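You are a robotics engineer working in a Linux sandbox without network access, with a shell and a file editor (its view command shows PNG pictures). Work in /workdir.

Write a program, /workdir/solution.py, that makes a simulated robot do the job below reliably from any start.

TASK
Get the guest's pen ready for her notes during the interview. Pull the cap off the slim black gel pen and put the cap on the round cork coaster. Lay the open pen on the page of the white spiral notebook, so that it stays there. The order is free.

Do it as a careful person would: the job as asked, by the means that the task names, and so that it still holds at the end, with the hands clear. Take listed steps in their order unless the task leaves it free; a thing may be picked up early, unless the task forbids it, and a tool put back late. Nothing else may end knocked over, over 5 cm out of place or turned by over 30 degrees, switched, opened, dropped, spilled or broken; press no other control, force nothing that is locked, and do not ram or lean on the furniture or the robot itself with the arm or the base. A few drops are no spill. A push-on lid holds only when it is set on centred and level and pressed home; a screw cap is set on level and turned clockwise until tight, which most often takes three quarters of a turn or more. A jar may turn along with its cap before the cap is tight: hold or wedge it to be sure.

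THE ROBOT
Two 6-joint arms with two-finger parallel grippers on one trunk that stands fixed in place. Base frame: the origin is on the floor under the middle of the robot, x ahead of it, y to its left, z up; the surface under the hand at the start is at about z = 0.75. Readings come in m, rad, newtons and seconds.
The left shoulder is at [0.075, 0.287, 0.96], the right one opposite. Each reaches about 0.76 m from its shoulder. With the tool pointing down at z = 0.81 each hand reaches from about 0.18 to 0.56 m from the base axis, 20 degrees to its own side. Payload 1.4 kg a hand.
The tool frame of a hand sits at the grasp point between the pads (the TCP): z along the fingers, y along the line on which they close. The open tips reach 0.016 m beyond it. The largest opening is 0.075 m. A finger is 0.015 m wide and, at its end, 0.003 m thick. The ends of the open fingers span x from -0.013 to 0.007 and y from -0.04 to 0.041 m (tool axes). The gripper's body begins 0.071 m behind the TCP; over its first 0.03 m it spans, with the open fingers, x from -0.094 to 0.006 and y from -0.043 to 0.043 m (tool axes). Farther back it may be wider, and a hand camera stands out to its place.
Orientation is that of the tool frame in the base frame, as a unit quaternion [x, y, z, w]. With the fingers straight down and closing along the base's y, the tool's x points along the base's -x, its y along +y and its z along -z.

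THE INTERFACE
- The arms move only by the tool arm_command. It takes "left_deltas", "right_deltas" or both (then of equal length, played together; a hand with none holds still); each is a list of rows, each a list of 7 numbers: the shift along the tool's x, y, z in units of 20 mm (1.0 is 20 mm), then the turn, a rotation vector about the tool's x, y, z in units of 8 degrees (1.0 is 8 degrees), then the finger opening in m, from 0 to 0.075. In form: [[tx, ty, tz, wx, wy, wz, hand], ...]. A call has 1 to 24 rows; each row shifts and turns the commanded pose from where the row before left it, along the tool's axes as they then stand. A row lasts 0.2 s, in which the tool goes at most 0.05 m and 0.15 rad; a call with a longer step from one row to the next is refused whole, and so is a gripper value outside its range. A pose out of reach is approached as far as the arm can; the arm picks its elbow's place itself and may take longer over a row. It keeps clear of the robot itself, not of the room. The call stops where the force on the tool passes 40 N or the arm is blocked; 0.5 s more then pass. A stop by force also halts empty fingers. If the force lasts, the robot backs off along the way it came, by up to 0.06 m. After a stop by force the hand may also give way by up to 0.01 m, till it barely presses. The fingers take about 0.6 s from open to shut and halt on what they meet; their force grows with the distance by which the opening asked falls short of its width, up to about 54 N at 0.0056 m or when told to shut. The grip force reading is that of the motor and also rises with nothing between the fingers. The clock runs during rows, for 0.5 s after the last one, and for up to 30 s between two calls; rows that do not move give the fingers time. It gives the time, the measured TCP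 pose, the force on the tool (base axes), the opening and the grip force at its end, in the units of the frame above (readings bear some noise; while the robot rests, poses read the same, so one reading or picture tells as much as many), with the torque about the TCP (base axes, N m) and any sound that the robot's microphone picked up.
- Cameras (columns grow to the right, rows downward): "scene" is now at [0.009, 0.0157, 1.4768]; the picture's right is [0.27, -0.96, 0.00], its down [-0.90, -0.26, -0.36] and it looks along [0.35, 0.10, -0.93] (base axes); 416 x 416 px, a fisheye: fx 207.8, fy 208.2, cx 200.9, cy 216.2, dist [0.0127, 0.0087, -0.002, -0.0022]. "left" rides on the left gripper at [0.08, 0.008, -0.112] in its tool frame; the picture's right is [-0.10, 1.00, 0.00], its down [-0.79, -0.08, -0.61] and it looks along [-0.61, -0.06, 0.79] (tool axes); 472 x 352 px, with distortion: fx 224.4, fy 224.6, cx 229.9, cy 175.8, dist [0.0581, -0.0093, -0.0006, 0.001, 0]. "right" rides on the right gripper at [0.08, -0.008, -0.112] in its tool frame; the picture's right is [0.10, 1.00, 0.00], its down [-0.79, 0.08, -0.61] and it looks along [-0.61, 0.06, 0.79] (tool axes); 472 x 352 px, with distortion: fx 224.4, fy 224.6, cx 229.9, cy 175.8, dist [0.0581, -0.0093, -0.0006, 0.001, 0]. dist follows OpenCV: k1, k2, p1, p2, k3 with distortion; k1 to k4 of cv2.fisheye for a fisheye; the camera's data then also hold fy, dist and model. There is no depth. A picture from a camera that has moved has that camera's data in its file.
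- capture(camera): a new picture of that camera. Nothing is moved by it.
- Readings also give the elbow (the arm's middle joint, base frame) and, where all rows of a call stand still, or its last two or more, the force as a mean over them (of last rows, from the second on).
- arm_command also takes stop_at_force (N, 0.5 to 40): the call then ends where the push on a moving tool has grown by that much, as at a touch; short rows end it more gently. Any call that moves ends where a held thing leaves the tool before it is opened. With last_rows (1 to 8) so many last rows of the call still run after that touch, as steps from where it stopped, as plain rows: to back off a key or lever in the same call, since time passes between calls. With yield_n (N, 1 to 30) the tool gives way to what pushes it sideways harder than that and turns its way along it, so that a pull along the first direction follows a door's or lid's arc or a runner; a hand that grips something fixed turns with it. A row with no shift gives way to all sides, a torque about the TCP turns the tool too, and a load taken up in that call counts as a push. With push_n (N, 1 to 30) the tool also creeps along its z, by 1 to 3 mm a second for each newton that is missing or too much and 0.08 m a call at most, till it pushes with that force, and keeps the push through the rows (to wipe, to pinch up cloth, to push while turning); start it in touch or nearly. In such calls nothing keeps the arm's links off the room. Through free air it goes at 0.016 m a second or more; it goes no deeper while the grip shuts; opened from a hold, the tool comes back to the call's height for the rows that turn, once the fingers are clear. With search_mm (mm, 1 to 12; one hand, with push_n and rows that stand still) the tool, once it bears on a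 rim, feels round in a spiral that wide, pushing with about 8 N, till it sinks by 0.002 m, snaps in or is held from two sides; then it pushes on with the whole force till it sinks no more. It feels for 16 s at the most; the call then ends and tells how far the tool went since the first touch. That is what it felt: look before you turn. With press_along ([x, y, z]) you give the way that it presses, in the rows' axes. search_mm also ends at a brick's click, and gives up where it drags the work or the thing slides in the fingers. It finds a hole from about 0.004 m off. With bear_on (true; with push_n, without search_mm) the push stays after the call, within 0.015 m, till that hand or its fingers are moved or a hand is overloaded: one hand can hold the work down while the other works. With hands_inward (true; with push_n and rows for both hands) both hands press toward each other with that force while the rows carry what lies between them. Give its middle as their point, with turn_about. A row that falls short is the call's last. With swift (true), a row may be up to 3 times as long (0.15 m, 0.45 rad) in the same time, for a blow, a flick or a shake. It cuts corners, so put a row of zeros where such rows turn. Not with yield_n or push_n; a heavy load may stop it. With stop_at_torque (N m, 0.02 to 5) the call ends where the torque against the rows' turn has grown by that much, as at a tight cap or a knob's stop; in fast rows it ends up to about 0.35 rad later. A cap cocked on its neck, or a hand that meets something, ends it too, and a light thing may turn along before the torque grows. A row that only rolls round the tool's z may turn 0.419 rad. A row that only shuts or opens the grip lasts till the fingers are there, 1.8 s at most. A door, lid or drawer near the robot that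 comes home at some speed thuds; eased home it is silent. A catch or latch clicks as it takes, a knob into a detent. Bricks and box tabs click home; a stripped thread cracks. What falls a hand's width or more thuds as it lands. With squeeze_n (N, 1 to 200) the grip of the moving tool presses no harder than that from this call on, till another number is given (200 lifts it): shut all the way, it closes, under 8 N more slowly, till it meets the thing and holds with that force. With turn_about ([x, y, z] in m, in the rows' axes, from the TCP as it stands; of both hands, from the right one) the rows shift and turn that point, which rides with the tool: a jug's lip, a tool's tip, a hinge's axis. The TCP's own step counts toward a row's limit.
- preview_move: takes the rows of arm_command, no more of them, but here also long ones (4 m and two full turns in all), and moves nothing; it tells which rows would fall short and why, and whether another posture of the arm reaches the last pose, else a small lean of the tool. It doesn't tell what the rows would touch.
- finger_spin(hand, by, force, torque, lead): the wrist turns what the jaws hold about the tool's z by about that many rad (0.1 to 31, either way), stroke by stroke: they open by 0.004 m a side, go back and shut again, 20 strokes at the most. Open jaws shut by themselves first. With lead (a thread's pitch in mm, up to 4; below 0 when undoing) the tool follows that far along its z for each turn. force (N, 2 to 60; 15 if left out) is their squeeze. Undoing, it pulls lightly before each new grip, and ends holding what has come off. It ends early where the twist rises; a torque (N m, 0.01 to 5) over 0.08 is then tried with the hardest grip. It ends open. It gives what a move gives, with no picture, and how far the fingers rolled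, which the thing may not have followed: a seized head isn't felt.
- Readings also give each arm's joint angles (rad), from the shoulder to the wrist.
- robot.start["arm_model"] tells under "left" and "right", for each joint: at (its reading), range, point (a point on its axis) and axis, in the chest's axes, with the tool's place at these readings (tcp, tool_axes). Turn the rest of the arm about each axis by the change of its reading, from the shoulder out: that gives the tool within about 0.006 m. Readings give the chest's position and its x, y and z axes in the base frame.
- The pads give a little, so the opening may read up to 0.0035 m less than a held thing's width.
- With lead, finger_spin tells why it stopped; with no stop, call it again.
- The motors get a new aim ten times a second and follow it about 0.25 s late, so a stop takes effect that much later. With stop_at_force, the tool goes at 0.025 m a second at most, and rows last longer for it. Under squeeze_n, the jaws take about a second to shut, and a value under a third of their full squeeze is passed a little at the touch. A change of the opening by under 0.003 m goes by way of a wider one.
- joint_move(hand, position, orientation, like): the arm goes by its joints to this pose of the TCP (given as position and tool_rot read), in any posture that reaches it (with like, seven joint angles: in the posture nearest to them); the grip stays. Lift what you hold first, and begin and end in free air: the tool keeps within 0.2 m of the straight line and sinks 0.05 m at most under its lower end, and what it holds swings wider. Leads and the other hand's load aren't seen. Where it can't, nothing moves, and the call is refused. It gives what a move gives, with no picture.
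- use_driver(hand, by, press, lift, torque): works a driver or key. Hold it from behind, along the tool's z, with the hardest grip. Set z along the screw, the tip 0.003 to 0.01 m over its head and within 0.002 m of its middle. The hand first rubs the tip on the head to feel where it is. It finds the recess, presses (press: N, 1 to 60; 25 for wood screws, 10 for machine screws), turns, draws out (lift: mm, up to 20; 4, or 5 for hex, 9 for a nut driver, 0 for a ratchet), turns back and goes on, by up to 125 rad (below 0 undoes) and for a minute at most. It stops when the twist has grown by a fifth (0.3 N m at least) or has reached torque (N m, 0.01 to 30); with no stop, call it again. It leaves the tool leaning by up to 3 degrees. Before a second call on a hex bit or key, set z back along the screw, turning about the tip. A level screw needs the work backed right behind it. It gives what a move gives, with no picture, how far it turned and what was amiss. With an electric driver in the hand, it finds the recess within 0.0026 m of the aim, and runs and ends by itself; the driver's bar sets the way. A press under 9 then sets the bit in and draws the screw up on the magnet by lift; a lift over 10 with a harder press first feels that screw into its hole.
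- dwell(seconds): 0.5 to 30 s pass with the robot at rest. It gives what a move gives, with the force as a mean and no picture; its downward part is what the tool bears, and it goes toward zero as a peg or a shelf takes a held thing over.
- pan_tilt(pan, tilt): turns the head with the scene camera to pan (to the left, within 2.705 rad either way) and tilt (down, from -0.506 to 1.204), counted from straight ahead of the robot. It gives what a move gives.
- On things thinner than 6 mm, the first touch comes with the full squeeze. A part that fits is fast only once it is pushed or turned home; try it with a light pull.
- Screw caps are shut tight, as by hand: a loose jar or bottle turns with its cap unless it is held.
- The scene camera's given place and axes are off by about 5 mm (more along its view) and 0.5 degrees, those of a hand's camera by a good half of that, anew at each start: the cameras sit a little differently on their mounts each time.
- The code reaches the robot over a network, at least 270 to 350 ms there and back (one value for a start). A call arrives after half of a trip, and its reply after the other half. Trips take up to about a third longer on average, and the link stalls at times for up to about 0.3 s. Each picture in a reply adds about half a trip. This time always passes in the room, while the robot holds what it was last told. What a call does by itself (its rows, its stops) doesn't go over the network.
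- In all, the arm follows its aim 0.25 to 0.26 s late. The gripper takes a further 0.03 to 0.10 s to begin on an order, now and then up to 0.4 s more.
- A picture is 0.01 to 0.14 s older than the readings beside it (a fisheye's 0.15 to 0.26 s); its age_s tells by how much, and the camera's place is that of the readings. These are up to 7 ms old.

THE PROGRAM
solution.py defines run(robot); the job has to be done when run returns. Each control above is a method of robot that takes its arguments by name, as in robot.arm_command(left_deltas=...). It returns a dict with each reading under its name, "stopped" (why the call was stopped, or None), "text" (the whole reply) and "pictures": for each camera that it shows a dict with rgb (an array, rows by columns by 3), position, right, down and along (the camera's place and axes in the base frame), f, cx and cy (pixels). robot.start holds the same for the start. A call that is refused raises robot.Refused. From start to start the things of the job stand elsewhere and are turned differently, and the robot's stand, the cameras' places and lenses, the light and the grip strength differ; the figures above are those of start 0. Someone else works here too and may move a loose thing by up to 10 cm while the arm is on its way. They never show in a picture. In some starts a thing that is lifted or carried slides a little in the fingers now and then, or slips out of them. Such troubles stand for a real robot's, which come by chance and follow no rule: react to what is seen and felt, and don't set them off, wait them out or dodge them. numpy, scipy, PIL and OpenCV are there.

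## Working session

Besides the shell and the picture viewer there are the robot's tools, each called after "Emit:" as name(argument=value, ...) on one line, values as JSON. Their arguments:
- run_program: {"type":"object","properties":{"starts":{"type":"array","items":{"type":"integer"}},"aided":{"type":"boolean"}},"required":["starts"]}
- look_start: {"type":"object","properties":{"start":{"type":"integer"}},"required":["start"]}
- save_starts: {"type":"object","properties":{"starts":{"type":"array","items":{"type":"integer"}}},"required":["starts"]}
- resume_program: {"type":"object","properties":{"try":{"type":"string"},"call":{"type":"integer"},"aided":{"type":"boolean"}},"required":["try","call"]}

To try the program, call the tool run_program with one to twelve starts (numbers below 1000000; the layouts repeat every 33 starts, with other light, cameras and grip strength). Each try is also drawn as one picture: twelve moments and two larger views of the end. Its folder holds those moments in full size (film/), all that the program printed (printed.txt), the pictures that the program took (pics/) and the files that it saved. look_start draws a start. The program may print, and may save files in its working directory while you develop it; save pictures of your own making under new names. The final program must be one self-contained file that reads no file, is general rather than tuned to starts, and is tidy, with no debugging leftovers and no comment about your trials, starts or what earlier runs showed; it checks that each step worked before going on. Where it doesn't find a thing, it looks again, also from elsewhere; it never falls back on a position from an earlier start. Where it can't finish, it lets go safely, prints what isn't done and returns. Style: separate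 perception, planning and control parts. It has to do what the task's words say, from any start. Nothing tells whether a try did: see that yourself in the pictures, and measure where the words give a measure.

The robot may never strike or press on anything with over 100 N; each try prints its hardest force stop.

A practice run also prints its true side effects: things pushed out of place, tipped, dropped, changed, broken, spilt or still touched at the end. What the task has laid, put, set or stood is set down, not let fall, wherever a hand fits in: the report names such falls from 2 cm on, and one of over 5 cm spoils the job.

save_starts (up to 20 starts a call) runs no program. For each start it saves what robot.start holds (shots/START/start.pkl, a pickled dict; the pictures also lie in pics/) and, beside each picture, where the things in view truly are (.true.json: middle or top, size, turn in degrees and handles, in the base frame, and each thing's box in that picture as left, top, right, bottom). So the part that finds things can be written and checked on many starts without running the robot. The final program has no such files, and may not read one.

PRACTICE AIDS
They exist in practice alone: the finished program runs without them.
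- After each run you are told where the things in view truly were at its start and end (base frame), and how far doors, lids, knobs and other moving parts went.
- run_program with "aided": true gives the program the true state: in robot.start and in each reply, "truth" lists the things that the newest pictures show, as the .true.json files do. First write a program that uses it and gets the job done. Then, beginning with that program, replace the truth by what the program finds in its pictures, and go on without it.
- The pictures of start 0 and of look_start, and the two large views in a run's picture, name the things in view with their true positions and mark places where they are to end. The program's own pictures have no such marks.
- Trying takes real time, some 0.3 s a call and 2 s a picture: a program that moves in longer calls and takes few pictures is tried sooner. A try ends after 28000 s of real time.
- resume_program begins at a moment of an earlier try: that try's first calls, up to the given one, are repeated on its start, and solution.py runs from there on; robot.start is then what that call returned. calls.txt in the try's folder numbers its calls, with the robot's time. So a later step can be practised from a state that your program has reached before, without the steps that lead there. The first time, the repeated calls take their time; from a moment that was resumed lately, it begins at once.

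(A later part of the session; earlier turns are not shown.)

```bash
cd /workdir; cat > summ.py <<'E'
import json,glob,pickle
alln={}
for s in range(40):
    d=pickle.load(open(f'shots/{s}/start.pkl','rb'))
    T={}
    for f in glob.glob(f'shots/{s}/pics/*.true.json'):
        for t in json.load(open(f))['things']: T[t['name']]=t
    g=lambda n:(T[n]['centre'][:2],T[n].get('yaw')) if n in T else None
    print(s,'pen',g('gel pen'),'co',g('coaster'),'nb',g('spiral notebook'),'L',d['left_position'],'R',d['right_position'],d['right_tool_rot'])
    if 'gel pen' in T:
      for n,t in T.items():
        alln.setdefault(n,set()).add((round(t['centre'][0]-T['gel pen']['centre'][0],2),round(t['centre'][1]-T['gel pen']['centre'][1],2),t['centre'][2],tuple(t.get('size',()))))
for n,v in alln.items(): print(n,v)
E
python3 summ.py
python3 -c "
from PIL import Image
import numpy as np
for c in ['scene']:
    ims=[np.array(Image.open(f'shots/{s}/pics/000_{c}.png').convert('RGB').resize((832,832),Image.LANCZOS)) for s in [1,4,12,11]]
    Image.fromarray(np.vstack([np.hstack(ims[:2]),np.hstack(ims[2:])])).save('m_scene.png')
ims=[np.array(Image.open(f'shots/{s}/pics/000_right.png').convert('RGB').resize((944,704),Image.LANCZOS)) for s in [1,3,6,10]]
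Image.fromarray(np.vstack([np.hstack(ims[:2]),np.hstack(ims[2:])])).save('m_right.png')
"
```

```text
0 pen ([0.52, -0.089], -120.0) co ([0.545, -0.235], 139.0) nb ([0.651, 0.077], 45.0) L [0.2559, 0.0984, 1.0066] R [0.2936, -0.1567, 0.9874] [-0.001, 1.0, 0.004, -0.001]
1 pen ([0.47, -0.089], -120.0) co ([0.613, -0.278], 98.0) nb ([0.601, 0.077], 45.0) L [0.2993, 0.1512, 1.0133] R [0.2982, -0.1473, 0.9837] [-0.002, 1.0, 0.003, -0.001]
2 pen ([0.52, -0.189], -120.0) co ([0.659, -0.335], 16.0) nb ([0.651, -0.023], 45.0) L [0.326, 0.0639, 0.9305] R [0.3233, -0.2255, 0.9656] [0.0, 1.0, 0.004, 0.001]
3 pen ([0.52, -0.139], -120.0) co ([0.472, -0.3], 140.0) nb ([0.651, 0.027], 45.0) L [0.2664, 0.0554, 0.9781] R [0.3581, -0.1654, 0.9521] [0.0, 1.0, 0.004, 0.002]
4 pen ([0.47, -0.089], -120.0) co ([0.501, -0.251], -107.0) nb ([0.601, 0.077], 45.0) L [0.3722, 0.1285, 0.9304] R [0.2596, -0.4671, 0.9918] [0.003, 1.0, -0.006, -0.001]
5 pen ([0.52, -0.139], -120.0) co ([0.513, -0.319], 76.0) nb ([0.651, 0.027], 45.0) L [0.2658, 0.0688, 1.0047] R [0.3862, -0.2535, 0.9291] [0.0, 1.0, 0.003, -0.001]
6 pen ([0.47, -0.089], -120.0) co ([0.4, -0.237], -156.0) nb ([0.601, 0.077], 45.0) L [0.3689, 0.1425, 0.9301] R [0.3585, -0.1638, 0.9299] [0.0, 1.0, 0.002, 0.0]
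7 pen ([0.52, -0.139], -120.0) co ([0.463, -0.327], -79.0) nb ([0.651, 0.027], 45.0) L [0.3163, 0.1109, 0.9779] R [0.2455, -0.4831, 0.9904] [0.002, 1.0, -0.007, -0.001]
8 pen ([0.47, -0.089], -120.0) co ([0.432, -0.281], -10.0) nb ([0.601, 0.077], 45.0) L [0.36, 0.1638, 0.9299] R [0.3102, -0.1205, 0.9934] [-0.001, 1.0, 0.005, 0.0]
9 pen ([0.47, -0.139], -120.0) co ([0.631, -0.239], 77.0) nb ([0.601, 0.027], 45.0) L [0.3186, 0.0951, 0.9557] R [0.3436, -0.193, 0.9296] [-0.001, 1.0, 0.004, 0.001]
10 pen ([0.52, -0.089], -120.0) co ([0.513, -0.317], 2.0) nb ([0.651, 0.077], 45.0) L [0.3707, 0.1342, 0.9299] R [0.3624, -0.153, 0.9296] [-0.001, 1.0, 0.003, -0.002]
11 pen ([0.47, -0.189], -120.0) co ([0.391, -0.341], 158.0) nb ([0.601, -0.023], 45.0) L [0.2705, 0.0317, 0.956] R [0.3796, -0.2426, 0.9293] [0.0, 1.0, -0.003, -0.001]
12 pen ([0.52, -0.139], -120.0) co ([0.551, -0.317], 173.0) nb ([0.651, 0.027], 45.0) L [0.265, 0.0708, 0.9734] R [0.301, -0.548, 0.9624] [0.002, 1.0, -0.007, -0.001]
13 pen ([0.52, -0.139], -120.0) co ([0.559, -0.333], -121.0) nb ([0.651, 0.027], 45.0) L [0.2583, 0.0906, 1.0081] R [0.3417, -0.1968, 0.9297] [0.0, 1.0, 0.004, 0.002]
14 pen ([0.52, -0.189], -120.0) co ([0.685, -0.308], -135.0) nb ([0.651, -0.023], 45.0) L [0.2688, 0.0444, 0.9982] R [0.3447, -0.1907, 0.9608] [-0.001, 1.0, 0.005, 0.002]
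15 pen ([0.47, -0.189], -120.0) co ([0.466, -0.394], 1.0) nb ([0.601, -0.023], 45.0) L [0.3225, 0.0805, 0.9304] R [0.2849, -0.1718, 1.0249] [0.0, 1.0, 0.005, 0.0]
16 pen ([0.52, -0.189], -120.0) co ([0.604, -0.383], 75.0) nb ([0.651, -0.023], 45.0) L [0.3285, 0.0556, 0.9305] R [0.3119, -0.2403, 0.9693] [0.0, 1.0, 0.004, 0.0]
17 pen ([0.47, -0.139], -120.0) co ([0.621, -0.334], -112.0) nb ([0.601, 0.027], 45.0) L [0.37, 0.1384, 0.9301] R [0.2862, -0.1697, 1.0196] [-0.001, 1.0, 0.004, 0.0]
18 pen ([0.47, -0.189], -120.0) co ([0.392, -0.38], -35.0) nb ([0.601, -0.023], 45.0) L [0.2632, 0.0614, 1.0061] R [0.3332, -0.2107, 0.9295] [0.0, 1.0, 0.004, 0.001]
19 pen ([0.47, -0.189], -120.0) co ([0.536, -0.403], 16.0) nb ([0.601, -0.023], 45.0) L [0.3209, 0.0883, 0.9623] R [0.3546, -0.2938, 0.9293] [-0.003, 1.0, 0.003, 0.001]
20 pen ([0.47, -0.189], -120.0) co ([0.57, -0.348], -172.0) nb ([0.601, -0.023], 45.0) L [0.2651, 0.0647, 0.9644] R [0.226, -0.4992, 1.0014] [0.0, 1.0, -0.005, 0.0]
21 pen ([0.57, -0.189], -120.0) co ([0.678, -0.39], 7.0) nb ([0.701, -0.023], 45.0) L [0.2632, 0.0683, 0.9878] R [0.3341, -0.2071, 0.9734] [-0.002, 1.0, 0.003, -0.003]
22 pen ([0.52, -0.139], -120.0) co ([0.519, -0.319], 40.0) nb ([0.651, 0.027], 45.0) L [0.3181, 0.105, 0.9302] R [0.2824, -0.1781, 1.0144] [0.0, 1.0, 0.003, 0.0]
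23 pen ([0.52, -0.139], -120.0) co ([0.527, -0.284], 126.0) nb ([0.651, 0.027], 45.0) L [0.2611, 0.0758, 0.9888] R [0.2441, -0.4807, 0.9798] [0.0, 1.0, -0.003, -0.003]
24 pen ([0.52, -0.189], -120.0) co ([0.635, -0.353], 84.0) nb ([0.651, -0.023], 45.0) L [0.2679, 0.0512, 0.9704] R [0.2764, -0.1863, 1.018] [0.0, 1.0, 0.002, -0.002]
25 pen ([0.52, -0.139], -120.0) co ([0.487, -0.265], 82.0) nb ([0.651, 0.027], 45.0) L [0.3209, 0.096, 0.9297] R [0.3492, -0.1835, 0.9659] [0.0, 1.0, 0.003, 0.001]
26 pen ([0.52, -0.089], -120.0) co ([0.689, -0.241], 20.0) nb ([0.651, 0.077], 45.0) L [0.3126, 0.1191, 0.9597] R [0.3497, -0.1813, 0.9298] [-0.001, 1.0, 0.004, 0.0]
27 pen ([0.52, -0.089], -120.0) co ([0.556, -0.237], -169.0) nb ([0.651, 0.077], 45.0) L [0.3157, 0.1053, 0.9889] R [0.3728, -0.1269, 0.9305] [-0.001, 1.0, 0.004, 0.001]
28 pen ([0.47, -0.189], -120.0) co ([0.577, -0.383], -12.0) nb ([0.601, -0.023], 45.0) L [0.2717, 0.0382, 0.9946] R [0.2765, -0.5729, 0.9312] [0.002, 1.0, -0.007, 0.001]
29 pen ([0.57, -0.089], -120.0) co ([0.685, -0.212], -81.0) nb ([0.701, 0.077], 45.0) L [0.3053, 0.1393, 0.9785] R [0.3665, -0.1405, 0.9301] [-0.001, 1.0, 0.0, -0.003]
30 pen ([0.52, -0.089], -120.0) co ([0.671, -0.245], 58.0) nb ([0.651, 0.077], 45.0) L [0.2614, 0.0816, 0.9934] R [0.2593, -0.4655, 0.9619] [-0.001, 1.0, -0.01, 0.004]
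31 pen ([0.47, -0.139], -120.0) co ([0.571, -0.275], -77.0) nb ([0.601, 0.027], 45.0) L [0.32, 0.0895, 0.9527] R [0.3713, -0.1968, 0.9635] [-0.001, 1.0, 0.003, -0.001]
32 pen ([0.52, -0.189], -120.0) co ([0.649, -0.373], -177.0) nb ([0.651, -0.023], 45.0) L [0.3242, 0.0863, 0.9566] R [0.272, -0.193, 1.024] [0.0, 1.0, 0.004, 0.001]
33 pen ([0.52, -0.089], -120.0) co ([0.545, -0.235], 139.0) nb ([0.651, 0.077], 45.0) L [0.3165, 0.1009, 0.9526] R [0.3498, -0.1817, 0.9299] [-0.001, 1.0, 0.005, 0.0]
34 pen ([0.47, -0.089], -120.0) co ([0.613, -0.278], 98.0) nb ([0.601, 0.077], 45.0) L [0.3201, 0.0997, 0.9304] R [0.3644, -0.2081, 0.9646] [0.0, 1.0, 0.003, -0.002]
35 pen ([0.52, -0.189], -120.0) co ([0.659, -0.335], 16.0) nb ([0.651, -0.023], 45.0) L [0.2699, 0.0408, 0.9294] R [0.3057, -0.2484, 1.0123] [0.0, 1.0, 0.003, 0.0]
36 pen ([0.52, -0.139], -120.0) co ([0.472, -0.3], 140.0) nb ([0.651, 0.027], 45.0) L [0.3159, 0.1047, 0.9807] R [0.2891, -0.1662, 0.9906] [0.001, 1.0, 0.004, 0.001]
37 pen ([0.47, -0.089], -120.0) co ([0.501, -0.251], -107.0) nb ([0.601, 0.077], 45.0) L [0.3601, 0.1576, 0.9299] R [0.2586, -0.4642, 1.0011] [0.003, 1.0, -0.005, 0.001]
38 pen ([0.52, -0.139], -120.0) co ([0.513, -0.319], 76.0) nb ([0.651, 0.027], 45.0) L [0.2537, 0.1041, 1.0121] R [0.2446, -0.4824, 0.9921] [0.002, 1.0, -0.006, -0.003]
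39 pen ([0.47, -0.089], -120.0) co ([0.4, -0.237], -156.0) nb ([0.601, 0.077], 45.0) L [0.3644, 0.151, 0.93] R [0.3477, -0.1883, 0.9954] [0.0, 1.0, -0.003, 0.003]
gel pen {(0.0, 0.0, 0.755, (0.012, 0.012, 0.116))}
coaster {(0.16, -0.1, 0.753, (0.1, 0.1, 0.006)), (-0.0, -0.18, 0.753, (0.1, 0.1, 0.006)), (0.07, -0.21, 0.753, (0.1, 0.1, 0.006)), (-0.04, -0.19, 0.753, (0.1, 0.1, 0.006)), (0.17, -0.15, 0.753, (0.1, 0.1, 0.006)), (0.12, -0.12, 0.753, (0.1, 0.1, 0.006)), (0.15, -0.16, 0.753, (0.1, 0.1, 0.006)), (0.08, -0.19, 0.753, (0.1, 0.1, 0.006)), (0.14, -0.19, 0.753, (0.1, 0.1, 0.006)), (-0.08, -0.15, 0.753, (0.1, 0.1, 0.006)), (0.1, -0.14, 0.753, (0.1, 0.1, 0.006)), (-0.03, -0.13, 0.753, (0.1, 0.1, 0.006)), (-0.01, -0.23, 0.753, (0.1, 0.1, 0.006)), (-0.08, -0.19, 0.753, (0.1, 0.1, 0.006)), (0.11, -0.16, 0.753, (0.1, 0.1, 0.006)), (-0.07, -0.15, 0.753, (0.1, 0.1, 0.006)), (-0.0, -0.21, 0.753, (0.1, 0.1, 0.006)), (0.15, -0.2, 0.753, (0.1, 0.1, 0.006)), (0.03, -0.16, 0.753, (0.1, 0.1, 0.006)), (-0.06, -0.19, 0.753, (0.1, 0.1, 0.006)), (0.04, -0.15, 0.753, (0.1, 0.1, 0.006)), (0.14, -0.15, 0.753, (0.1, 0.1, 0.006)), (-0.05, -0.16, 0.753, (0.1, 0.1, 0.006)), (-0.01, -0.18, 0.753, (0.1, 0.1, 0.006)), (0.1, -0.16, 0.753, (0.1, 0.1, 0.006)), (0.13, -0.18, 0.753, (0.1, 0.1, 0.006)), (0.17, -0.12, 0.753, (0.1, 0.1, 0.006)), (0.04, -0.19, 0.753, (0.1, 0.1, 0.006)), (0.01, -0.14, 0.753, (0.1, 0.1, 0.006)), (0.11, -0.2, 0.753, (0.1, 0.1, 0.006)), (0.03, -0.15, 0.753, (0.1, 0.1, 0.006)), (0.03, -0.18, 0.753, (0.1, 0.1, 0.006)), (0.11, -0.19, 0.753, (0.1, 0.1, 0.006))}
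spiral notebook {(0.13, 0.17, 0.761, (0.236, 0.296, 0.023))}
lid {(-0.23, -0.29, 0.96, (0.032, 0.032, 0.013))}
water bottle {(-0.23, -0.29, 0.856, (0.064, 0.064, 0.213))}
pen cap {(0.06, -0.04, 0.756, (0.014, 0.012, 0.028))}
tall glass {(-0.16, -0.39, 0.825, (0.064, 0.062, 0.15))}
sponge {(0.08, -0.35, 0.766, ())}
mug {(-0.15, -0.55, 0.797, (0.116, 0.078, 0.095))}
dial {(0.0, -0.48, 0.798, ())}
kitchen timer {(0.0, -0.48, 0.767, (0.062, 0.062, 0.034))}
guest pop screen {(0.25, 0.42, 1.06, ())}
highlighter cap {(0.16, -0.36, 0.759, (0.018, 0.016, 0.042)), (0.16, -0.37, 0.759, (0.018, 0.016, 0.042))}
guest microphone {(0.32, 0.38, 0.982, (0.05, 0.05, 0.174))}
marker pen cap {(0.17, -0.3, 0.759, (0.018, 0.016, 0.042))}
marker pen {(0.22, -0.3, 0.758, (0.016, 0.016, 0.12))}
guest shock mount {(0.33, 0.36, 0.954, ())}
```

View /workdir/m_scene.png

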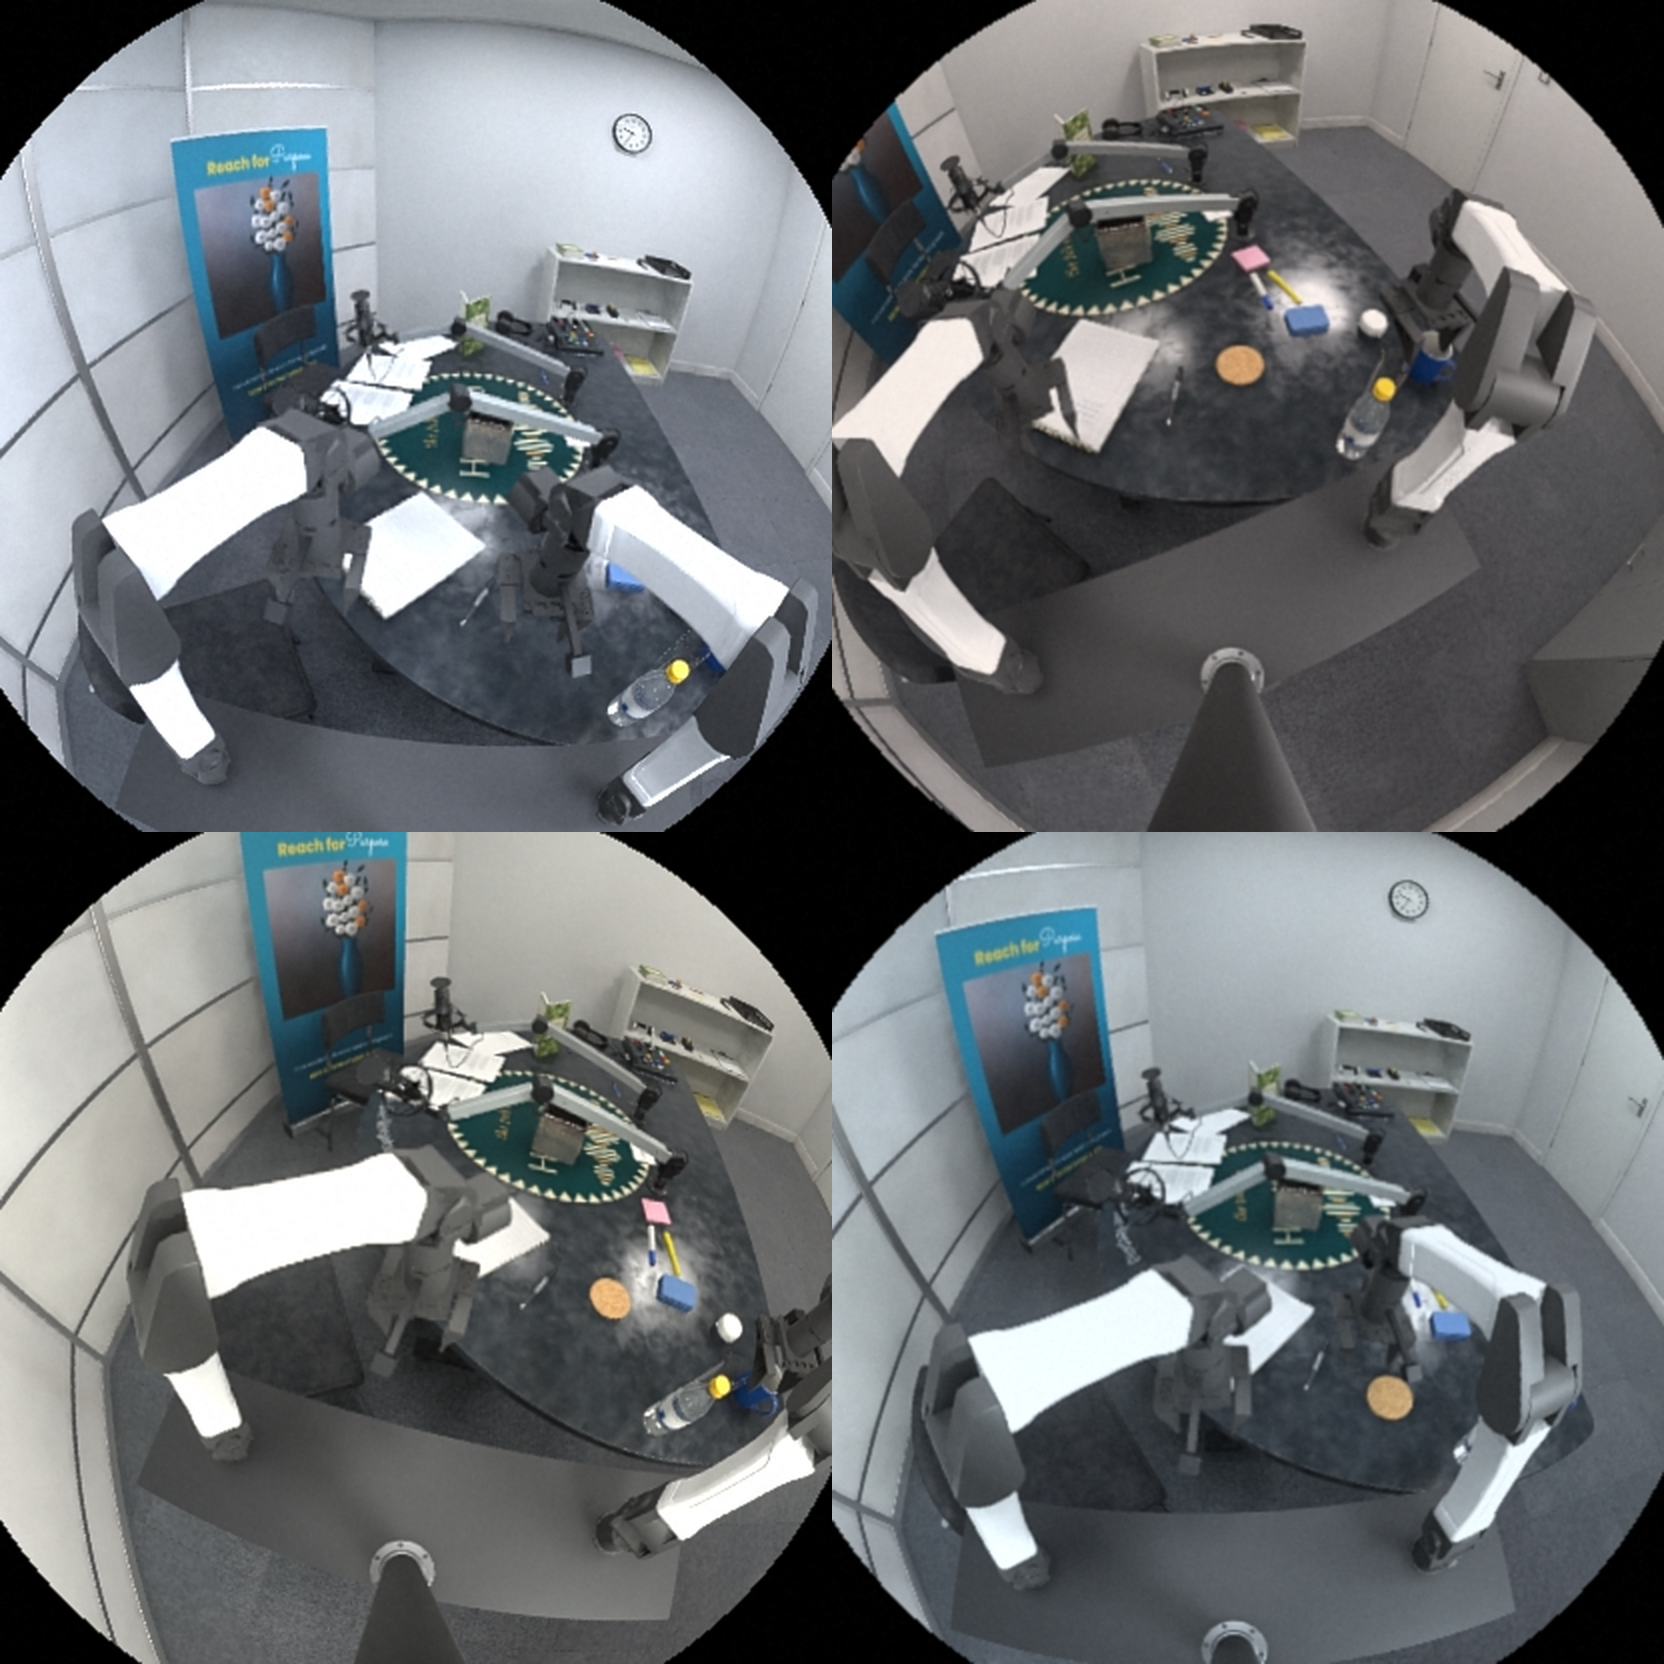

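View /workdir/m_right.png

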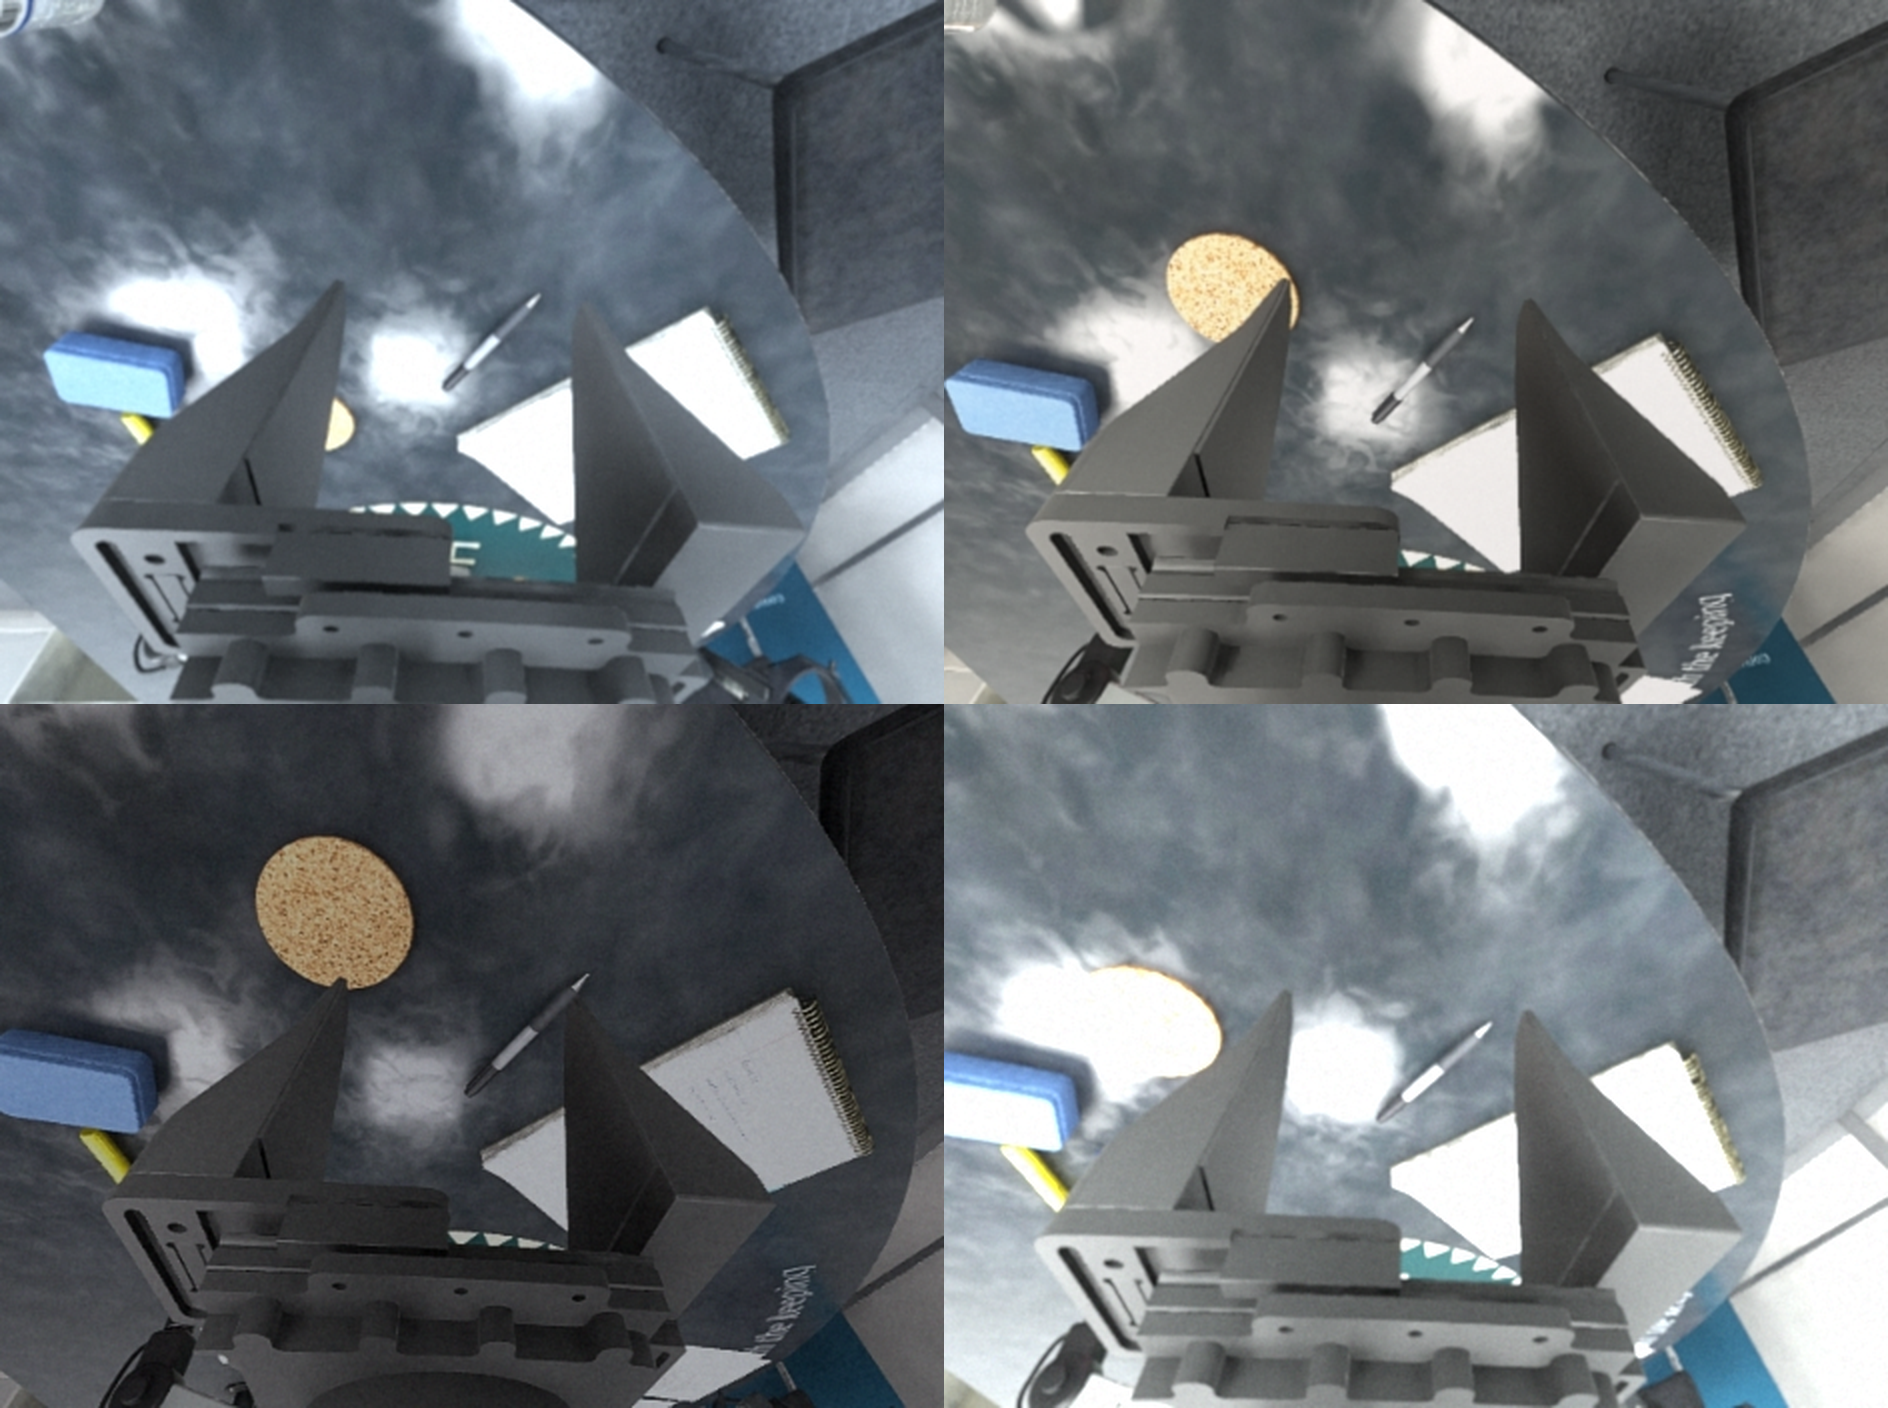

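```bash
cd /workdir; mkdir -p dev; cat > dev/lib.py <<'E'
import numpy as np, cv2, json, glob, pickle
from PIL import Image
from scipy.spatial.transform import Rotation as Rot
def Rcam(p): return np.stack([p['right'],p['down'],p['along']],1).astype(float)
def proj_c(p,Pc):
    Pc=np.asarray(Pc,float); d=np.asarray(p['dist'])
    if p['model']=='fisheye':
        r=np.hypot(Pc[...,0],Pc[...,1])+1e-12; th=np.arctan2(r,Pc[...,2]); t2=th*th
        s=th*(1+t2*(d[0]+t2*(d[1]+t2*(d[2]+t2*d[3]))))/r
        x=Pc[...,0]*s;y=Pc[...,1]*s
    else:
        z=np.maximum(Pc[...,2],1e-6);a=Pc[...,0]/z;b=Pc[...,1]/z;r2=np.minimum(a*a+b*b,4)
        k=1+r2*(d[0]+r2*(d[1]+r2*d[4]))
        x=a*k+2*d[2]*a*b+d[3]*(r2+2*a*a);y=b*k+d[2]*(r2+2*b*b)+2*d[3]*a*b
    return np.stack([p['f']*x+p['cx'],p['fy']*y+p['cy']],-1)
def proj(p,P): return proj_c(p,(np.asarray(P,float)-p['position'])@Rcam(p))
def ortho(p,x0,x1,y0,y1,z,res):
    xs=np.arange(x1,x0,-res);ys=np.arange(y1,y0,-res)
    X,Y=np.meshgrid(xs,ys,indexing='ij')
    uv=proj(p,np.stack([X,Y,np.full_like(X,z)],-1)).astype(np.float32)
    return cv2.remap(p['rgb'],uv[...,0],uv[...,1],cv2.INTER_CUBIC)
def start(s): return pickle.load(open(f'/workdir/shots/{s}/start.pkl','rb'))
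def truth(s,cam=None):
    T={}
    for f in glob.glob(f'/workdir/shots/{s}/pics/*{cam or ""}.true.json'):
        for t in json.load(open(f))['things']: T[t['name']]=t
    return T
def grid(ims,n):
    h=max(i.shape[0] for i in ims);w=max(i.shape[1] for i in ims)
    ims=[np.pad(i if i.ndim==3 else np.dstack([i]*3),((0,h-i.shape[0]),(0,w-i.shape[1]),(0,0))) for i in ims]
    while len(ims)%n: ims.append(np.zeros_like(ims[0]))
    return np.vstack([np.hstack(ims[i:i+n]) for i in range(0,len(ims),n)])
def save(im,f): Image.fromarray(np.clip(im,0,255).astype(np.uint8)).save(f)
E
cd dev; python3 -c "
from lib import *
ims=[]
for s in range(0,24):
    d=start(s)
    out=[]
    for c in ['scene','right','left']:
        p=d['pictures'][c];T=truth(s,c)
        for n in ['coaster','pen cap']:
            if n in T and 'box' in T[n]:
                b=np.array(T[n]['box']);out.append((c,n[:3],np.round((b[:2]+b[2:])/2-proj(p,T[n]['centre']),1).tolist()))
    print(s,out, d['pictures']['right']['f'],d['pictures']['scene']['f'],d['pictures']['scene']['position'])
    T=truth(s);c=T['gel pen']['centre']
    if s<12: ims+= [ortho(d['pictures'][k],c[0]-.12,c[0]+.12,c[1]-.12,c[1]+.12,0.756,0.001) for k in ['scene','right']]
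save(grid(ims,6),'/workdir/m.png')
"
```

```text
0 [('scene', 'coa', [-1.6, 2.0]), ('right', 'coa', [9.4, 6.2]), ('right', 'pen', [8.8, 2.3]), ('left', 'coa', [3.1, -7.1])] 224.4 207.8 [0.009  0.0157 1.4768]
1 [('right', 'coa', [13.4, -5.7]), ('right', 'pen', [0.3, -8.2]), ('left', 'coa', [-22.9, 13.2]), ('left', 'pen', [-16.6, 8.9])] 224.4 207.8 [0.0425 0.0103 1.5173]
2 [('scene', 'coa', [0.1, -0.2]), ('right', 'coa', [10.4, -9.4]), ('right', 'pen', [2.3, -8.3]), ('left', 'coa', [-2.8, -13.0]), ('left', 'pen', [3.3, -12.9])] 224.4 207.8 [0.0441 0.0175 1.5242]
3 [('scene', 'coa', [3.2, -0.7]), ('right', 'coa', [7.9, -1.8]), ('right', 'pen', [9.5, 2.1]), ('left', 'coa', [-16.0, 6.4])] 224.4 207.8 [ 0.0093 -0.0146  1.4768]
4 [('scene', 'coa', [-1.1, -1.0]), ('right', 'coa', [10.6, -10.4]), ('right', 'pen', [5.3, -8.5]), ('left', 'coa', [12.1, -9.1]), ('left', 'pen', [6.3, -7.9])] 224.4 207.8 [ 0.014  -0.0254  1.4833]
5 [('scene', 'coa', [-0.8, -0.6]), ('right', 'coa', [-2.0, -3.2]), ('right', 'pen', [2.5, -7.2]), ('left', 'coa', [-15.8, 2.6])] 224.4 207.8 [ 0.0112 -0.0022  1.4769]
6 [('scene', 'coa', [1.3, 2.0]), ('right', 'coa', [-3.6, -6.9]), ('right', 'pen', [0.2, -5.0]), ('left', 'pen', [-6.8, 2.6])] 224.4 207.8 [ 0.0166 -0.0148  1.4826]
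7 [('scene', 'coa', [2.3, 0.6]), ('right', 'coa', [17.0, -14.4]), ('left', 'coa', [7.4, 4.0]), ('left', 'pen', [-2.7, -2.7])] 224.4 207.8 [-0.0019 -0.0365  1.4768]
8 [('scene', 'coa', [-0.7, -1.5]), ('right', 'coa', [8.0, -2.7]), ('right', 'pen', [8.7, 1.5]), ('left', 'pen', [2.1, -0.2])] 224.4 207.8 [0.0088 0.0284 1.4804]
9 [('scene', 'coa', [-6.1, -3.5]), ('right', 'coa', [0.3, -0.1]), ('right', 'pen', [5.6, -0.6]), ('left', 'coa', [-7.8, -7.8]), ('left', 'pen', [4.3, -4.0])] 224.4 207.8 [ 0.0286 -0.0319  1.5023]
10 [('scene', 'coa', [-0.3, -0.2]), ('right', 'coa', [-15.0, -14.2]), ('right', 'pen', [-7.0, -10.0]), ('left', 'coa', [23.6, 6.3]), ('left', 'pen', [-6.0, 5.0])] 224.4 207.8 [0.012  0.0047 1.4775]
11 [('scene', 'coa', [-1.4, 0.4]), ('right', 'coa', [-3.1, -13.3]), ('right', 'pen', [2.3, -10.6]), ('left', 'coa', [-0.1, 0.4])] 224.4 207.8 [ 0.0376 -0.0024  1.5063]
12 [('scene', 'coa', [-0.6, 2.0]), ('left', 'coa', [10.3, -3.4])] 224.4 207.8 [0.0246 0.0196 1.4917]
13 [('right', 'coa', [28.3, 5.3]), ('right', 'pen', [8.0, 2.8]), ('left', 'coa', [20.7, -9.7])] 224.4 207.8 [0.0294 0.0051 1.4945]
14 [('right', 'coa', [15.3, 6.5]), ('right', 'pen', [7.4, 4.0])] 224.4 207.8 [0.0101 0.0115 1.4769]
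15 [('scene', 'coa', [4.5, 2.3]), ('right', 'coa', [10.0, 10.1]), ('right', 'pen', [10.4, 6.7]), ('left', 'coa', [40.2, 7.6]), ('left', 'pen', [10.4, -1.8])] 224.4 207.8 [-4.0000e-04 -3.4600e-02  1.4769e+00]
16 [('right', 'coa', [23.9, 3.4]), ('right', 'pen', [8.3, -2.3]), ('left', 'coa', [4.4, -16.1]), ('left', 'pen', [5.7, -15.1])] 224.4 207.8 [0.0153 0.0159 1.4817]
17 [('right', 'pen', [-0.9, 2.2]), ('left', 'coa', [4.4, -10.1]), ('left', 'pen', [-5.2, -10.7])] 224.4 207.8 [ 0.0115 -0.0179  1.4792]
18 [('scene', 'coa', [1.0, 3.5]), ('right', 'coa', [4.7, 3.3]), ('right', 'pen', [8.5, 4.5]), ('left', 'coa', [11.7, -20.2]), ('left', 'pen', [7.4, -15.2])] 224.4 207.8 [ 0.0384 -0.0113  1.5091]
19 [('scene', 'coa', [1.7, 2.1]), ('right', 'coa', [-2.0, -6.4]), ('right', 'pen', [1.2, 0.5]), ('left', 'coa', [2.2, 5.2]), ('left', 'pen', [-11.8, 0.4])] 224.4 207.8 [ 0.0098 -0.019   1.4782]
20 [('scene', 'coa', [-2.4, 1.0]), ('right', 'coa', [-12.1, 7.1]), ('left', 'coa', [10.2, 8.8])] 224.4 207.8 [-1.1000e-03 -3.5400e-02  1.4769e+00]
21 [('right', 'pen', [3.8, -9.8]), ('left', 'coa', [-12.6, 10.8])] 224.4 207.8 [ 0.027  -0.0329  1.5006]
22 [('scene', 'coa', [-2.1, 6.6]), ('right', 'coa', [3.4, -8.3]), ('right', 'pen', [5.3, -5.8]), ('left', 'coa', [0.6, 1.6])] 224.4 207.8 [ 0.0101 -0.011   1.4769]
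23 [('scene', 'coa', [0.9, 1.7]), ('right', 'coa', [-29.7, 12.5]), ('left', 'coa', [-7.1, 13.9])] 224.4 207.8 [ 0.0341 -0.0345  1.5128]
```

View /workdir/m.png

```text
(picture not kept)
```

```bash
cd /workdir/dev; cat > kin.py <<'E'
from lib import *
from scipy.optimize import least_squares
class Arm:
    def __init__(s,st,side):
        m=st['arm_model'][side]; s.at=np.array(m['at']); s.rng=np.array(m['range'])
        C=np.array(st['chest position']); A=np.array(st['chest axes']).T
        s.pt=np.array(m['point'])@A.T+C; s.ax=np.array(m['axis'])@A.T
        s.tcp=A@np.array(m['tcp'])+C; s.R=A@np.array(m['tool_axes']).T
        s.idx=[i for i in range(7) if np.linalg.norm(s.ax[i])>.5]
    def fk(s,q,full=False):
        R=np.eye(3);t=np.zeros(3);P=[];Ax=[]
        for i in s.idx:
            a=s.ax[i]/np.linalg.norm(s.ax[i]);P.append(R@s.pt[i]+t);Ax.append(R@a)
            Ri=Rot.from_rotvec(a*(q[i]-s.at[i])).as_matrix()
            t=t+R@(s.pt[i]-Ri@s.pt[i]);R=R@Ri
        if full: return R@s.tcp+t,R@s.R,np.array(P),np.array(Ax)
        return R@s.tcp+t,R@s.R
    def ik(s,p,R,q0=None,margin=0.0):
        q=np.array(s.at if q0 is None else q0,float)
        for it in range(60):
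            t,Rq,P,Ax=s.fk(q,True)
            e=np.r_[p-t,0.2*Rot.from_matrix(R@Rq.T).as_rotvec()]
            if np.linalg.norm(e)<1e-4:break
            J=np.vstack([np.cross(Ax,t-P).T,0.2*Ax.T])
            dq=J.T@np.linalg.solve(J@J.T+1e-4*np.eye(6),e)
            dq*=min(1,0.4/np.abs(dq).max())
            q[s.idx]=np.clip(q[s.idx]+dq,s.rng[s.idx,0]+margin,s.rng[s.idx,1]-margin)
        return q,np.linalg.norm(e)
def toolR(yaw,pitch=0,roll=0):
    # yaw: heading of the tool's -x; pitch>0: fingers point outward along heading
    R0=np.array([[-1,0,0],[0,1,0],[0,0,-1.]])
    return Rot.from_euler('z',yaw,degrees=True).as_matrix()@Rot.from_euler('x',roll,degrees=True).as_matrix()@Rot.from_euler('y',-pitch,degrees=True).as_matrix()@R0
E
python3 -c "
from kin import *
np.set_printoptions(precision=3,suppress=True,linewidth=200)
st=start(0);A={k:Arm(st,k) for k in ['left','right']}
for s in [1,4,12]:
  d=start(s)
  for k in A:
    p,R=A[k].fk(d[k+'_joint angles']);print(p-d[k+'_position'],np.degrees((Rot.from_matrix(R).inv()*Rot.from_quat(d[k+'_tool_rot'])).magnitude()))
for k,yaw in [('right',-30),('left',-30)]:
  for pitch in [-20,0,15,30,45]:
    print(k,yaw,pitch)
    for x in np.arange(.7,.24,-.05):
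        print('%.2f'%x,''.join('#' if A[k].ik(np.array([x,y,.765]),toolR(yaw,pitch),margin=.05)[1]<1e-3 else '.' for y in np.arange(.2,-.45,-.05)))
"
```

```text
[-0. -0.  0.] 0.11895707017451136
[-0.  0.  0.] 0.0905410296380669
[0.    0.    0.001] 0.12670299245303374
[ 0. -0.  0.] 0.09804336586581386
[-0.  0. -0.] 0.12631254793814575
[-0. -0.  0.] 0.13190628935007317
right -30 -20
0.70 .............
0.65 .............
0.60 .............
0.55 .............
0.50 .............
0.45 .....########
0.40 ...##########
0.35 ..###########
0.30 .############
0.25 #############
right -30 0
0.70 .............
0.65 .............
0.60 .............
0.55 ........####.
0.50 .....########
0.45 ....#########
0.40 ..###########
0.35 ..###########
0.30 .############
0.25 #############
right -30 15
0.70 .............
0.65 .............
0.60 ........#####
0.55 ......#######
0.50 ....#########
0.45 ...##########
0.40 ..###########
0.35 .############
0.30 .############
0.25 .############
right -30 30
0.70 .............
0.65 ........#####
0.60 ......#######
0.55 .....########
0.50 ...##########
0.45 ...##########
0.40 ..###########
0.35 ..###########
0.30 .############
0.25 .############
right -30 45
0.70 .........####
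0.65 ......#######
0.60 .....########
0.55 ....#########
0.50 ...##########
0.45 ..###########
0.40 ..###########
0.35 ..###########
0.30 ..#########.#
0.25 .#########...
left -30 -20
0.70 .............
0.65 .............
0.60 .............
0.55 .............
0.50 .............
0.45 #............
0.40 ###..........
0.35 ####.........
0.30 #####........
0.25 ######.......
left -30 0
0.70 .............
0.65 .............
0.60 .............
0.55 .............
0.50 ###..........
0.45 #####........
0.40 ######.......
0.35 #######......
0.30 #######......
0.25 ########.....
left -30 15
0.70 .............
0.65 .............
0.60 #............
0.55 ####.........
0.50 #####........
0.45 ######.......
0.40 #######......
0.35 ########.....
0.30 ########.....
0.25 #########....
left -30 30
0.70 .............
0.65 ##...........
0.60 #####........
0.55 ######.......
0.50 #######......
0.45 ########.....
0.40 #########....
0.35 #########....
0.30 ##########...
0.25 ##########...
left -30 45
0.70 ###..........
0.65 #####........
0.60 #######......
0.55 ########.....
0.50 #########....
0.45 #########....
0.40 ##########...
0.35 ##########...
0.30 ###########..
0.25 ..#########..
```

```bash
cd /workdir; cat > solution.py <<'E'
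import numpy as np, pickle, time, os
from scipy.spatial.transform import Rotation as Rot
np.set_printoptions(precision=4,suppress=True,linewidth=200)
def toolR(yaw,pitch=0,roll=0):
    R0=np.array([[-1,0,0],[0,1,0],[0,0,-1.]])
    return Rot.from_euler('z',yaw,degrees=True).as_matrix()@Rot.from_euler('x',roll,degrees=True).as_matrix()@Rot.from_euler('y',-pitch,degrees=True).as_matrix()@R0
def rows(p0,R0,p1,R1,g,step=.03,turn=.12):
    w=Rot.from_matrix(R0.T@R1).as_rotvec()
    n=int(max(1,np.ceil(max(np.linalg.norm(p1-p0)/step,np.linalg.norm(w)/turn))))
    out=[];R=R0
    for i in range(n):
        out.append([*(R.T@(p1-p0)/n/.02),*(np.degrees(w/n)/8),g]);R=R@Rot.from_rotvec(w/n).as_matrix()
    return [[float(v) for v in r] for r in out]
def run(robot):
    print(os.getcwd(),[m for m in dir(robot) if not m.startswith('_')])
    st=robot.start;log=[]
    cmd={k:(np.array(st[k+'_position']),Rot.from_quat(st[k+'_tool_rot']).as_matrix()) for k in ['left','right']}
    def go(k,p,R,g=.075,**kw):
        p=np.array(p,float);t=time.time()
        r=robot.arm_command(**{k+'_deltas':rows(*cmd[k],p,R,g)},**kw);cmd[k]=(p,R)
        print('go',k,p,'err',np.array(r[k+'_position'])-p,np.degrees(Rot.from_matrix(Rot.from_quat(r[k+'_tool_rot']).as_matrix()@R.T).as_rotvec()),r['stopped'],r['time'],r[k+'_wrist_force'],list(r['pictures']),round(time.time()-t,2))
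        return r
    print(st.get('truth'))
    r=robot.pan_tilt(pan=-.25,tilt=1.0);print(r['text'],list(r))
    T={t['name']:t for t in st['truth']} if isinstance(st['truth'],list) else None
    cap=np.array([.582,-.126,.756])
    print(robot.preview_move(right_deltas=rows(*cmd['right'],cap+[.1,0,.1],toolR(-30,0),.075))['text'])
    r=go('right',cap+[-.1,.03,.15],toolR(-30,0));print(r['text'],list(r))
    r=go('right',cap+[-.1,.03,.15],toolR(-30,0))
    r=go('right',cap+[-.1,.03,.15],toolR(-30,0))
    r=robot.capture(camera='right');print(r['text'],list(r))
    r=go('right',cap+[0,0,.08],toolR(-30,25),.04)
    r=go('right',cap+[0,0,.04],toolR(-30,25),.04)
    r=go('left',[.42,.02,.9],toolR(-60,30))
    r=go('right',[.45,-.15,.9],toolR(0,0),.0)
    r=go('left',[.45,-.02,.92],toolR(-90,45))
    r=robot.capture(camera='left')
    r=robot.capture(camera='right')
    r=robot.capture(camera='scene')
E
```

```text
(no output)
```

Emit:
run_program(starts=[0], aided=true)

```text
start 0: the program ran to its end; ended at 19 s after 14 calls; force stops 0; side effects: none; picture: runs/003_start0/film.png
truly, at the start (base frame, m): gel pen middle [0.52, -0.089, 0.755], turned -120.0 degrees; coaster middle [0.545, -0.235, 0.753], turned 139.0 degrees; spiral notebook middle [0.651, 0.077, 0.761], turned 45.0 degrees; lid middle [0.29, -0.38, 0.96], turned 20.0 degrees; water bottle middle [0.29, -0.38, 0.856], turned 20.0 degrees; pen cap middle [0.582, -0.126, 0.756], turned -120.0 degrees; tall glass middle [0.36, -0.48, 0.825], turned 0.0 degrees
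truly, at the end (base frame, m): gel pen middle [0.52, -0.089, 0.755], turned -120.0 degrees; coaster middle [0.545, -0.235, 0.753], turned 139.0 degrees; spiral notebook middle [0.651, 0.077, 0.761], turned 45.0 degrees; pen cap middle [0.582, -0.126, 0.756], turned -120.0 degrees; water bottle middle [0.29, -0.38, 0.856], turned 20.0 degrees; sponge middle [0.6, -0.44, 0.766]; tall glass middle [0.36, -0.48, 0.825], turned 0.0 degrees; marker pen cap middle [0.693, -0.385, 0.759], turned 85.0 degrees; highlighter cap middle [0.684, -0.454, 0.759], turned 98.0 degrees; marker pen middle [0.74, -0.39, 0.758], turned 85.0 degrees; highlighter middle [0.731, -0.448, 0.758], turned 98.0 degrees; dial middle [0.52, -0.57, 0.798], turned to 0.0 degrees (shut 0.0, open 355.0); kitchen timer middle [0.52, -0.57, 0.767], turned 10.0 degrees
truly, parts that move: guest boom forearm turns from 0 (shut) to 45 (open) degrees: -0 at the start, -0 to -0 on the way, -0 at the end; guest boom arm turns from 0 (shut) to 45 (open) degrees: -0 at the start, -0 to -0 on the way, -0 at the end; dial turns from 0 (shut) to 355 (open) degrees: 0 at the start, 0 to 0 on the way, 0 at the end
ht hand would fall short: row 7, 8, 9, 10, 11, 12, 13, 14 (row 7: joint 4 at its end (1 is at the shoulder); short by 0.007 m and 0.0 rad; no clear posture reaches the last pose from here)
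go right [ 0.482 -0.096  0.906] err [-0.0019  0.0027  0.0062] [ 0.4645 -0.4804  0.5654] None 4.4 [-11.5, -4.7, -1.9] [] 1.26
time: 4.4
left_position: [0.2559, 0.0985, 1.0066]
left_tool_rot: [0.002, 1.0, 0.002, 0.003]
left_wrist_force: [0.3, 1.0, -0.5]
left_wrist_torque: [-0.03, 0.01, 0.01]
left_finger_gap: 0.0751
left_finger_force: 0.1
left_joint angles: [0.703, 0.161, 0.0, 1.545, 1.435, 1.578, 0.7]
left_elbow: [0.1071, 0.2598, 1.2211]
right_position: [0.4801, -0.0933, 0.9122]
right_tool_rot: [0.254, 0.967, 0.005, 0.003]
right_wrist_force: [-11.5, -4.7, -1.9]
right_wrist_torque: [0.05, -0.07, 0.05]
right_finger_gap: 0.0751
right_finger_force: 0.2
right_joint angles: [0.382, 1.025, 0.0, 0.564, 1.541, 1.567, 0.897]
right_elbow: [0.288, -0.2079, 1.0971]
right joints allow a turn about the tool's z of: [1.047, 0.0]
chest position: [-0.0, 0.0001, 0.9601]
chest axes: [[1.0, 0.0, 0.0], [0.0, 1.0, 0.0], [0.0, 0.0, 1.0]]
head pan, tilt: [-0.25, 1.002] ['stopped', 'text', 'time', 'left_position', 'left_tool_rot', 'left_wrist_force', 'left_wrist_torque', 'left_finger_gap', 'left_finger_force', 'left_joint angles', 'left_elbow', 'right_position', 'right_tool_rot', 'right_wrist_force', 'right_wrist_torque', 'right_finger_gap', 'right_finger_force', 'right_joint angles', 'right_elbow', "right joints allow a turn about the tool's z of", 'chest position', 'chest axes', 'head pan, tilt', 'truth', 'pictures']
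go right [ 0.482 -0.096  0.906] err [-0.0018  0.0027  0.0063] [ 0.4645 -0.4804  0.5654] None 5.5 [-7.1, -1.8, -1.7] [] 0.53
go right [ 0.482 -0.096  0.906] err [-0.0018  0.0027  0.0063] [ 0.4645 -0.4804  0.5654] None 6.6 [-5.8, -2.5, -1.0] [] 0.94
taken ['stopped', 'text', 'taken', 'truth', 'pictures']
go right [ 0.582 -0.126  0.836] err [0.0012 0.0065 0.008 ] [ 0.8329 -0.8214  0.1838] None 8.9 [4.7, 2.5, 1.9] [] 1.09
go right [ 0.582 -0.126  0.796] err [0.0022 0.0055 0.0091] [ 0.7984 -1.0433  0.0885] None 10.2 [4.8, 2.3, 0.8] [] 0.65
go left [0.42 0.02 0.9 ] err [-0.0018  0.0039  0.0053] [-0.0959 -0.1997  0.1018] None 13.1 [-5.7, 3.1, 0.5] [] 1.49
go right [ 0.45 -0.15  0.9 ] err [ 0.0036  0.0018 -0.0046] [-0.3438  0.1146 -0.2292] None 15.2 [6.2, 3.6, 0.5] [] 1.57
go left [ 0.45 -0.02  0.92] err [-0.0018  0.      0.0016] [-0.0028 -0.1626  0.2428] None 17.1 [-6.8, 2.2, -0.7] [] 0.98
```

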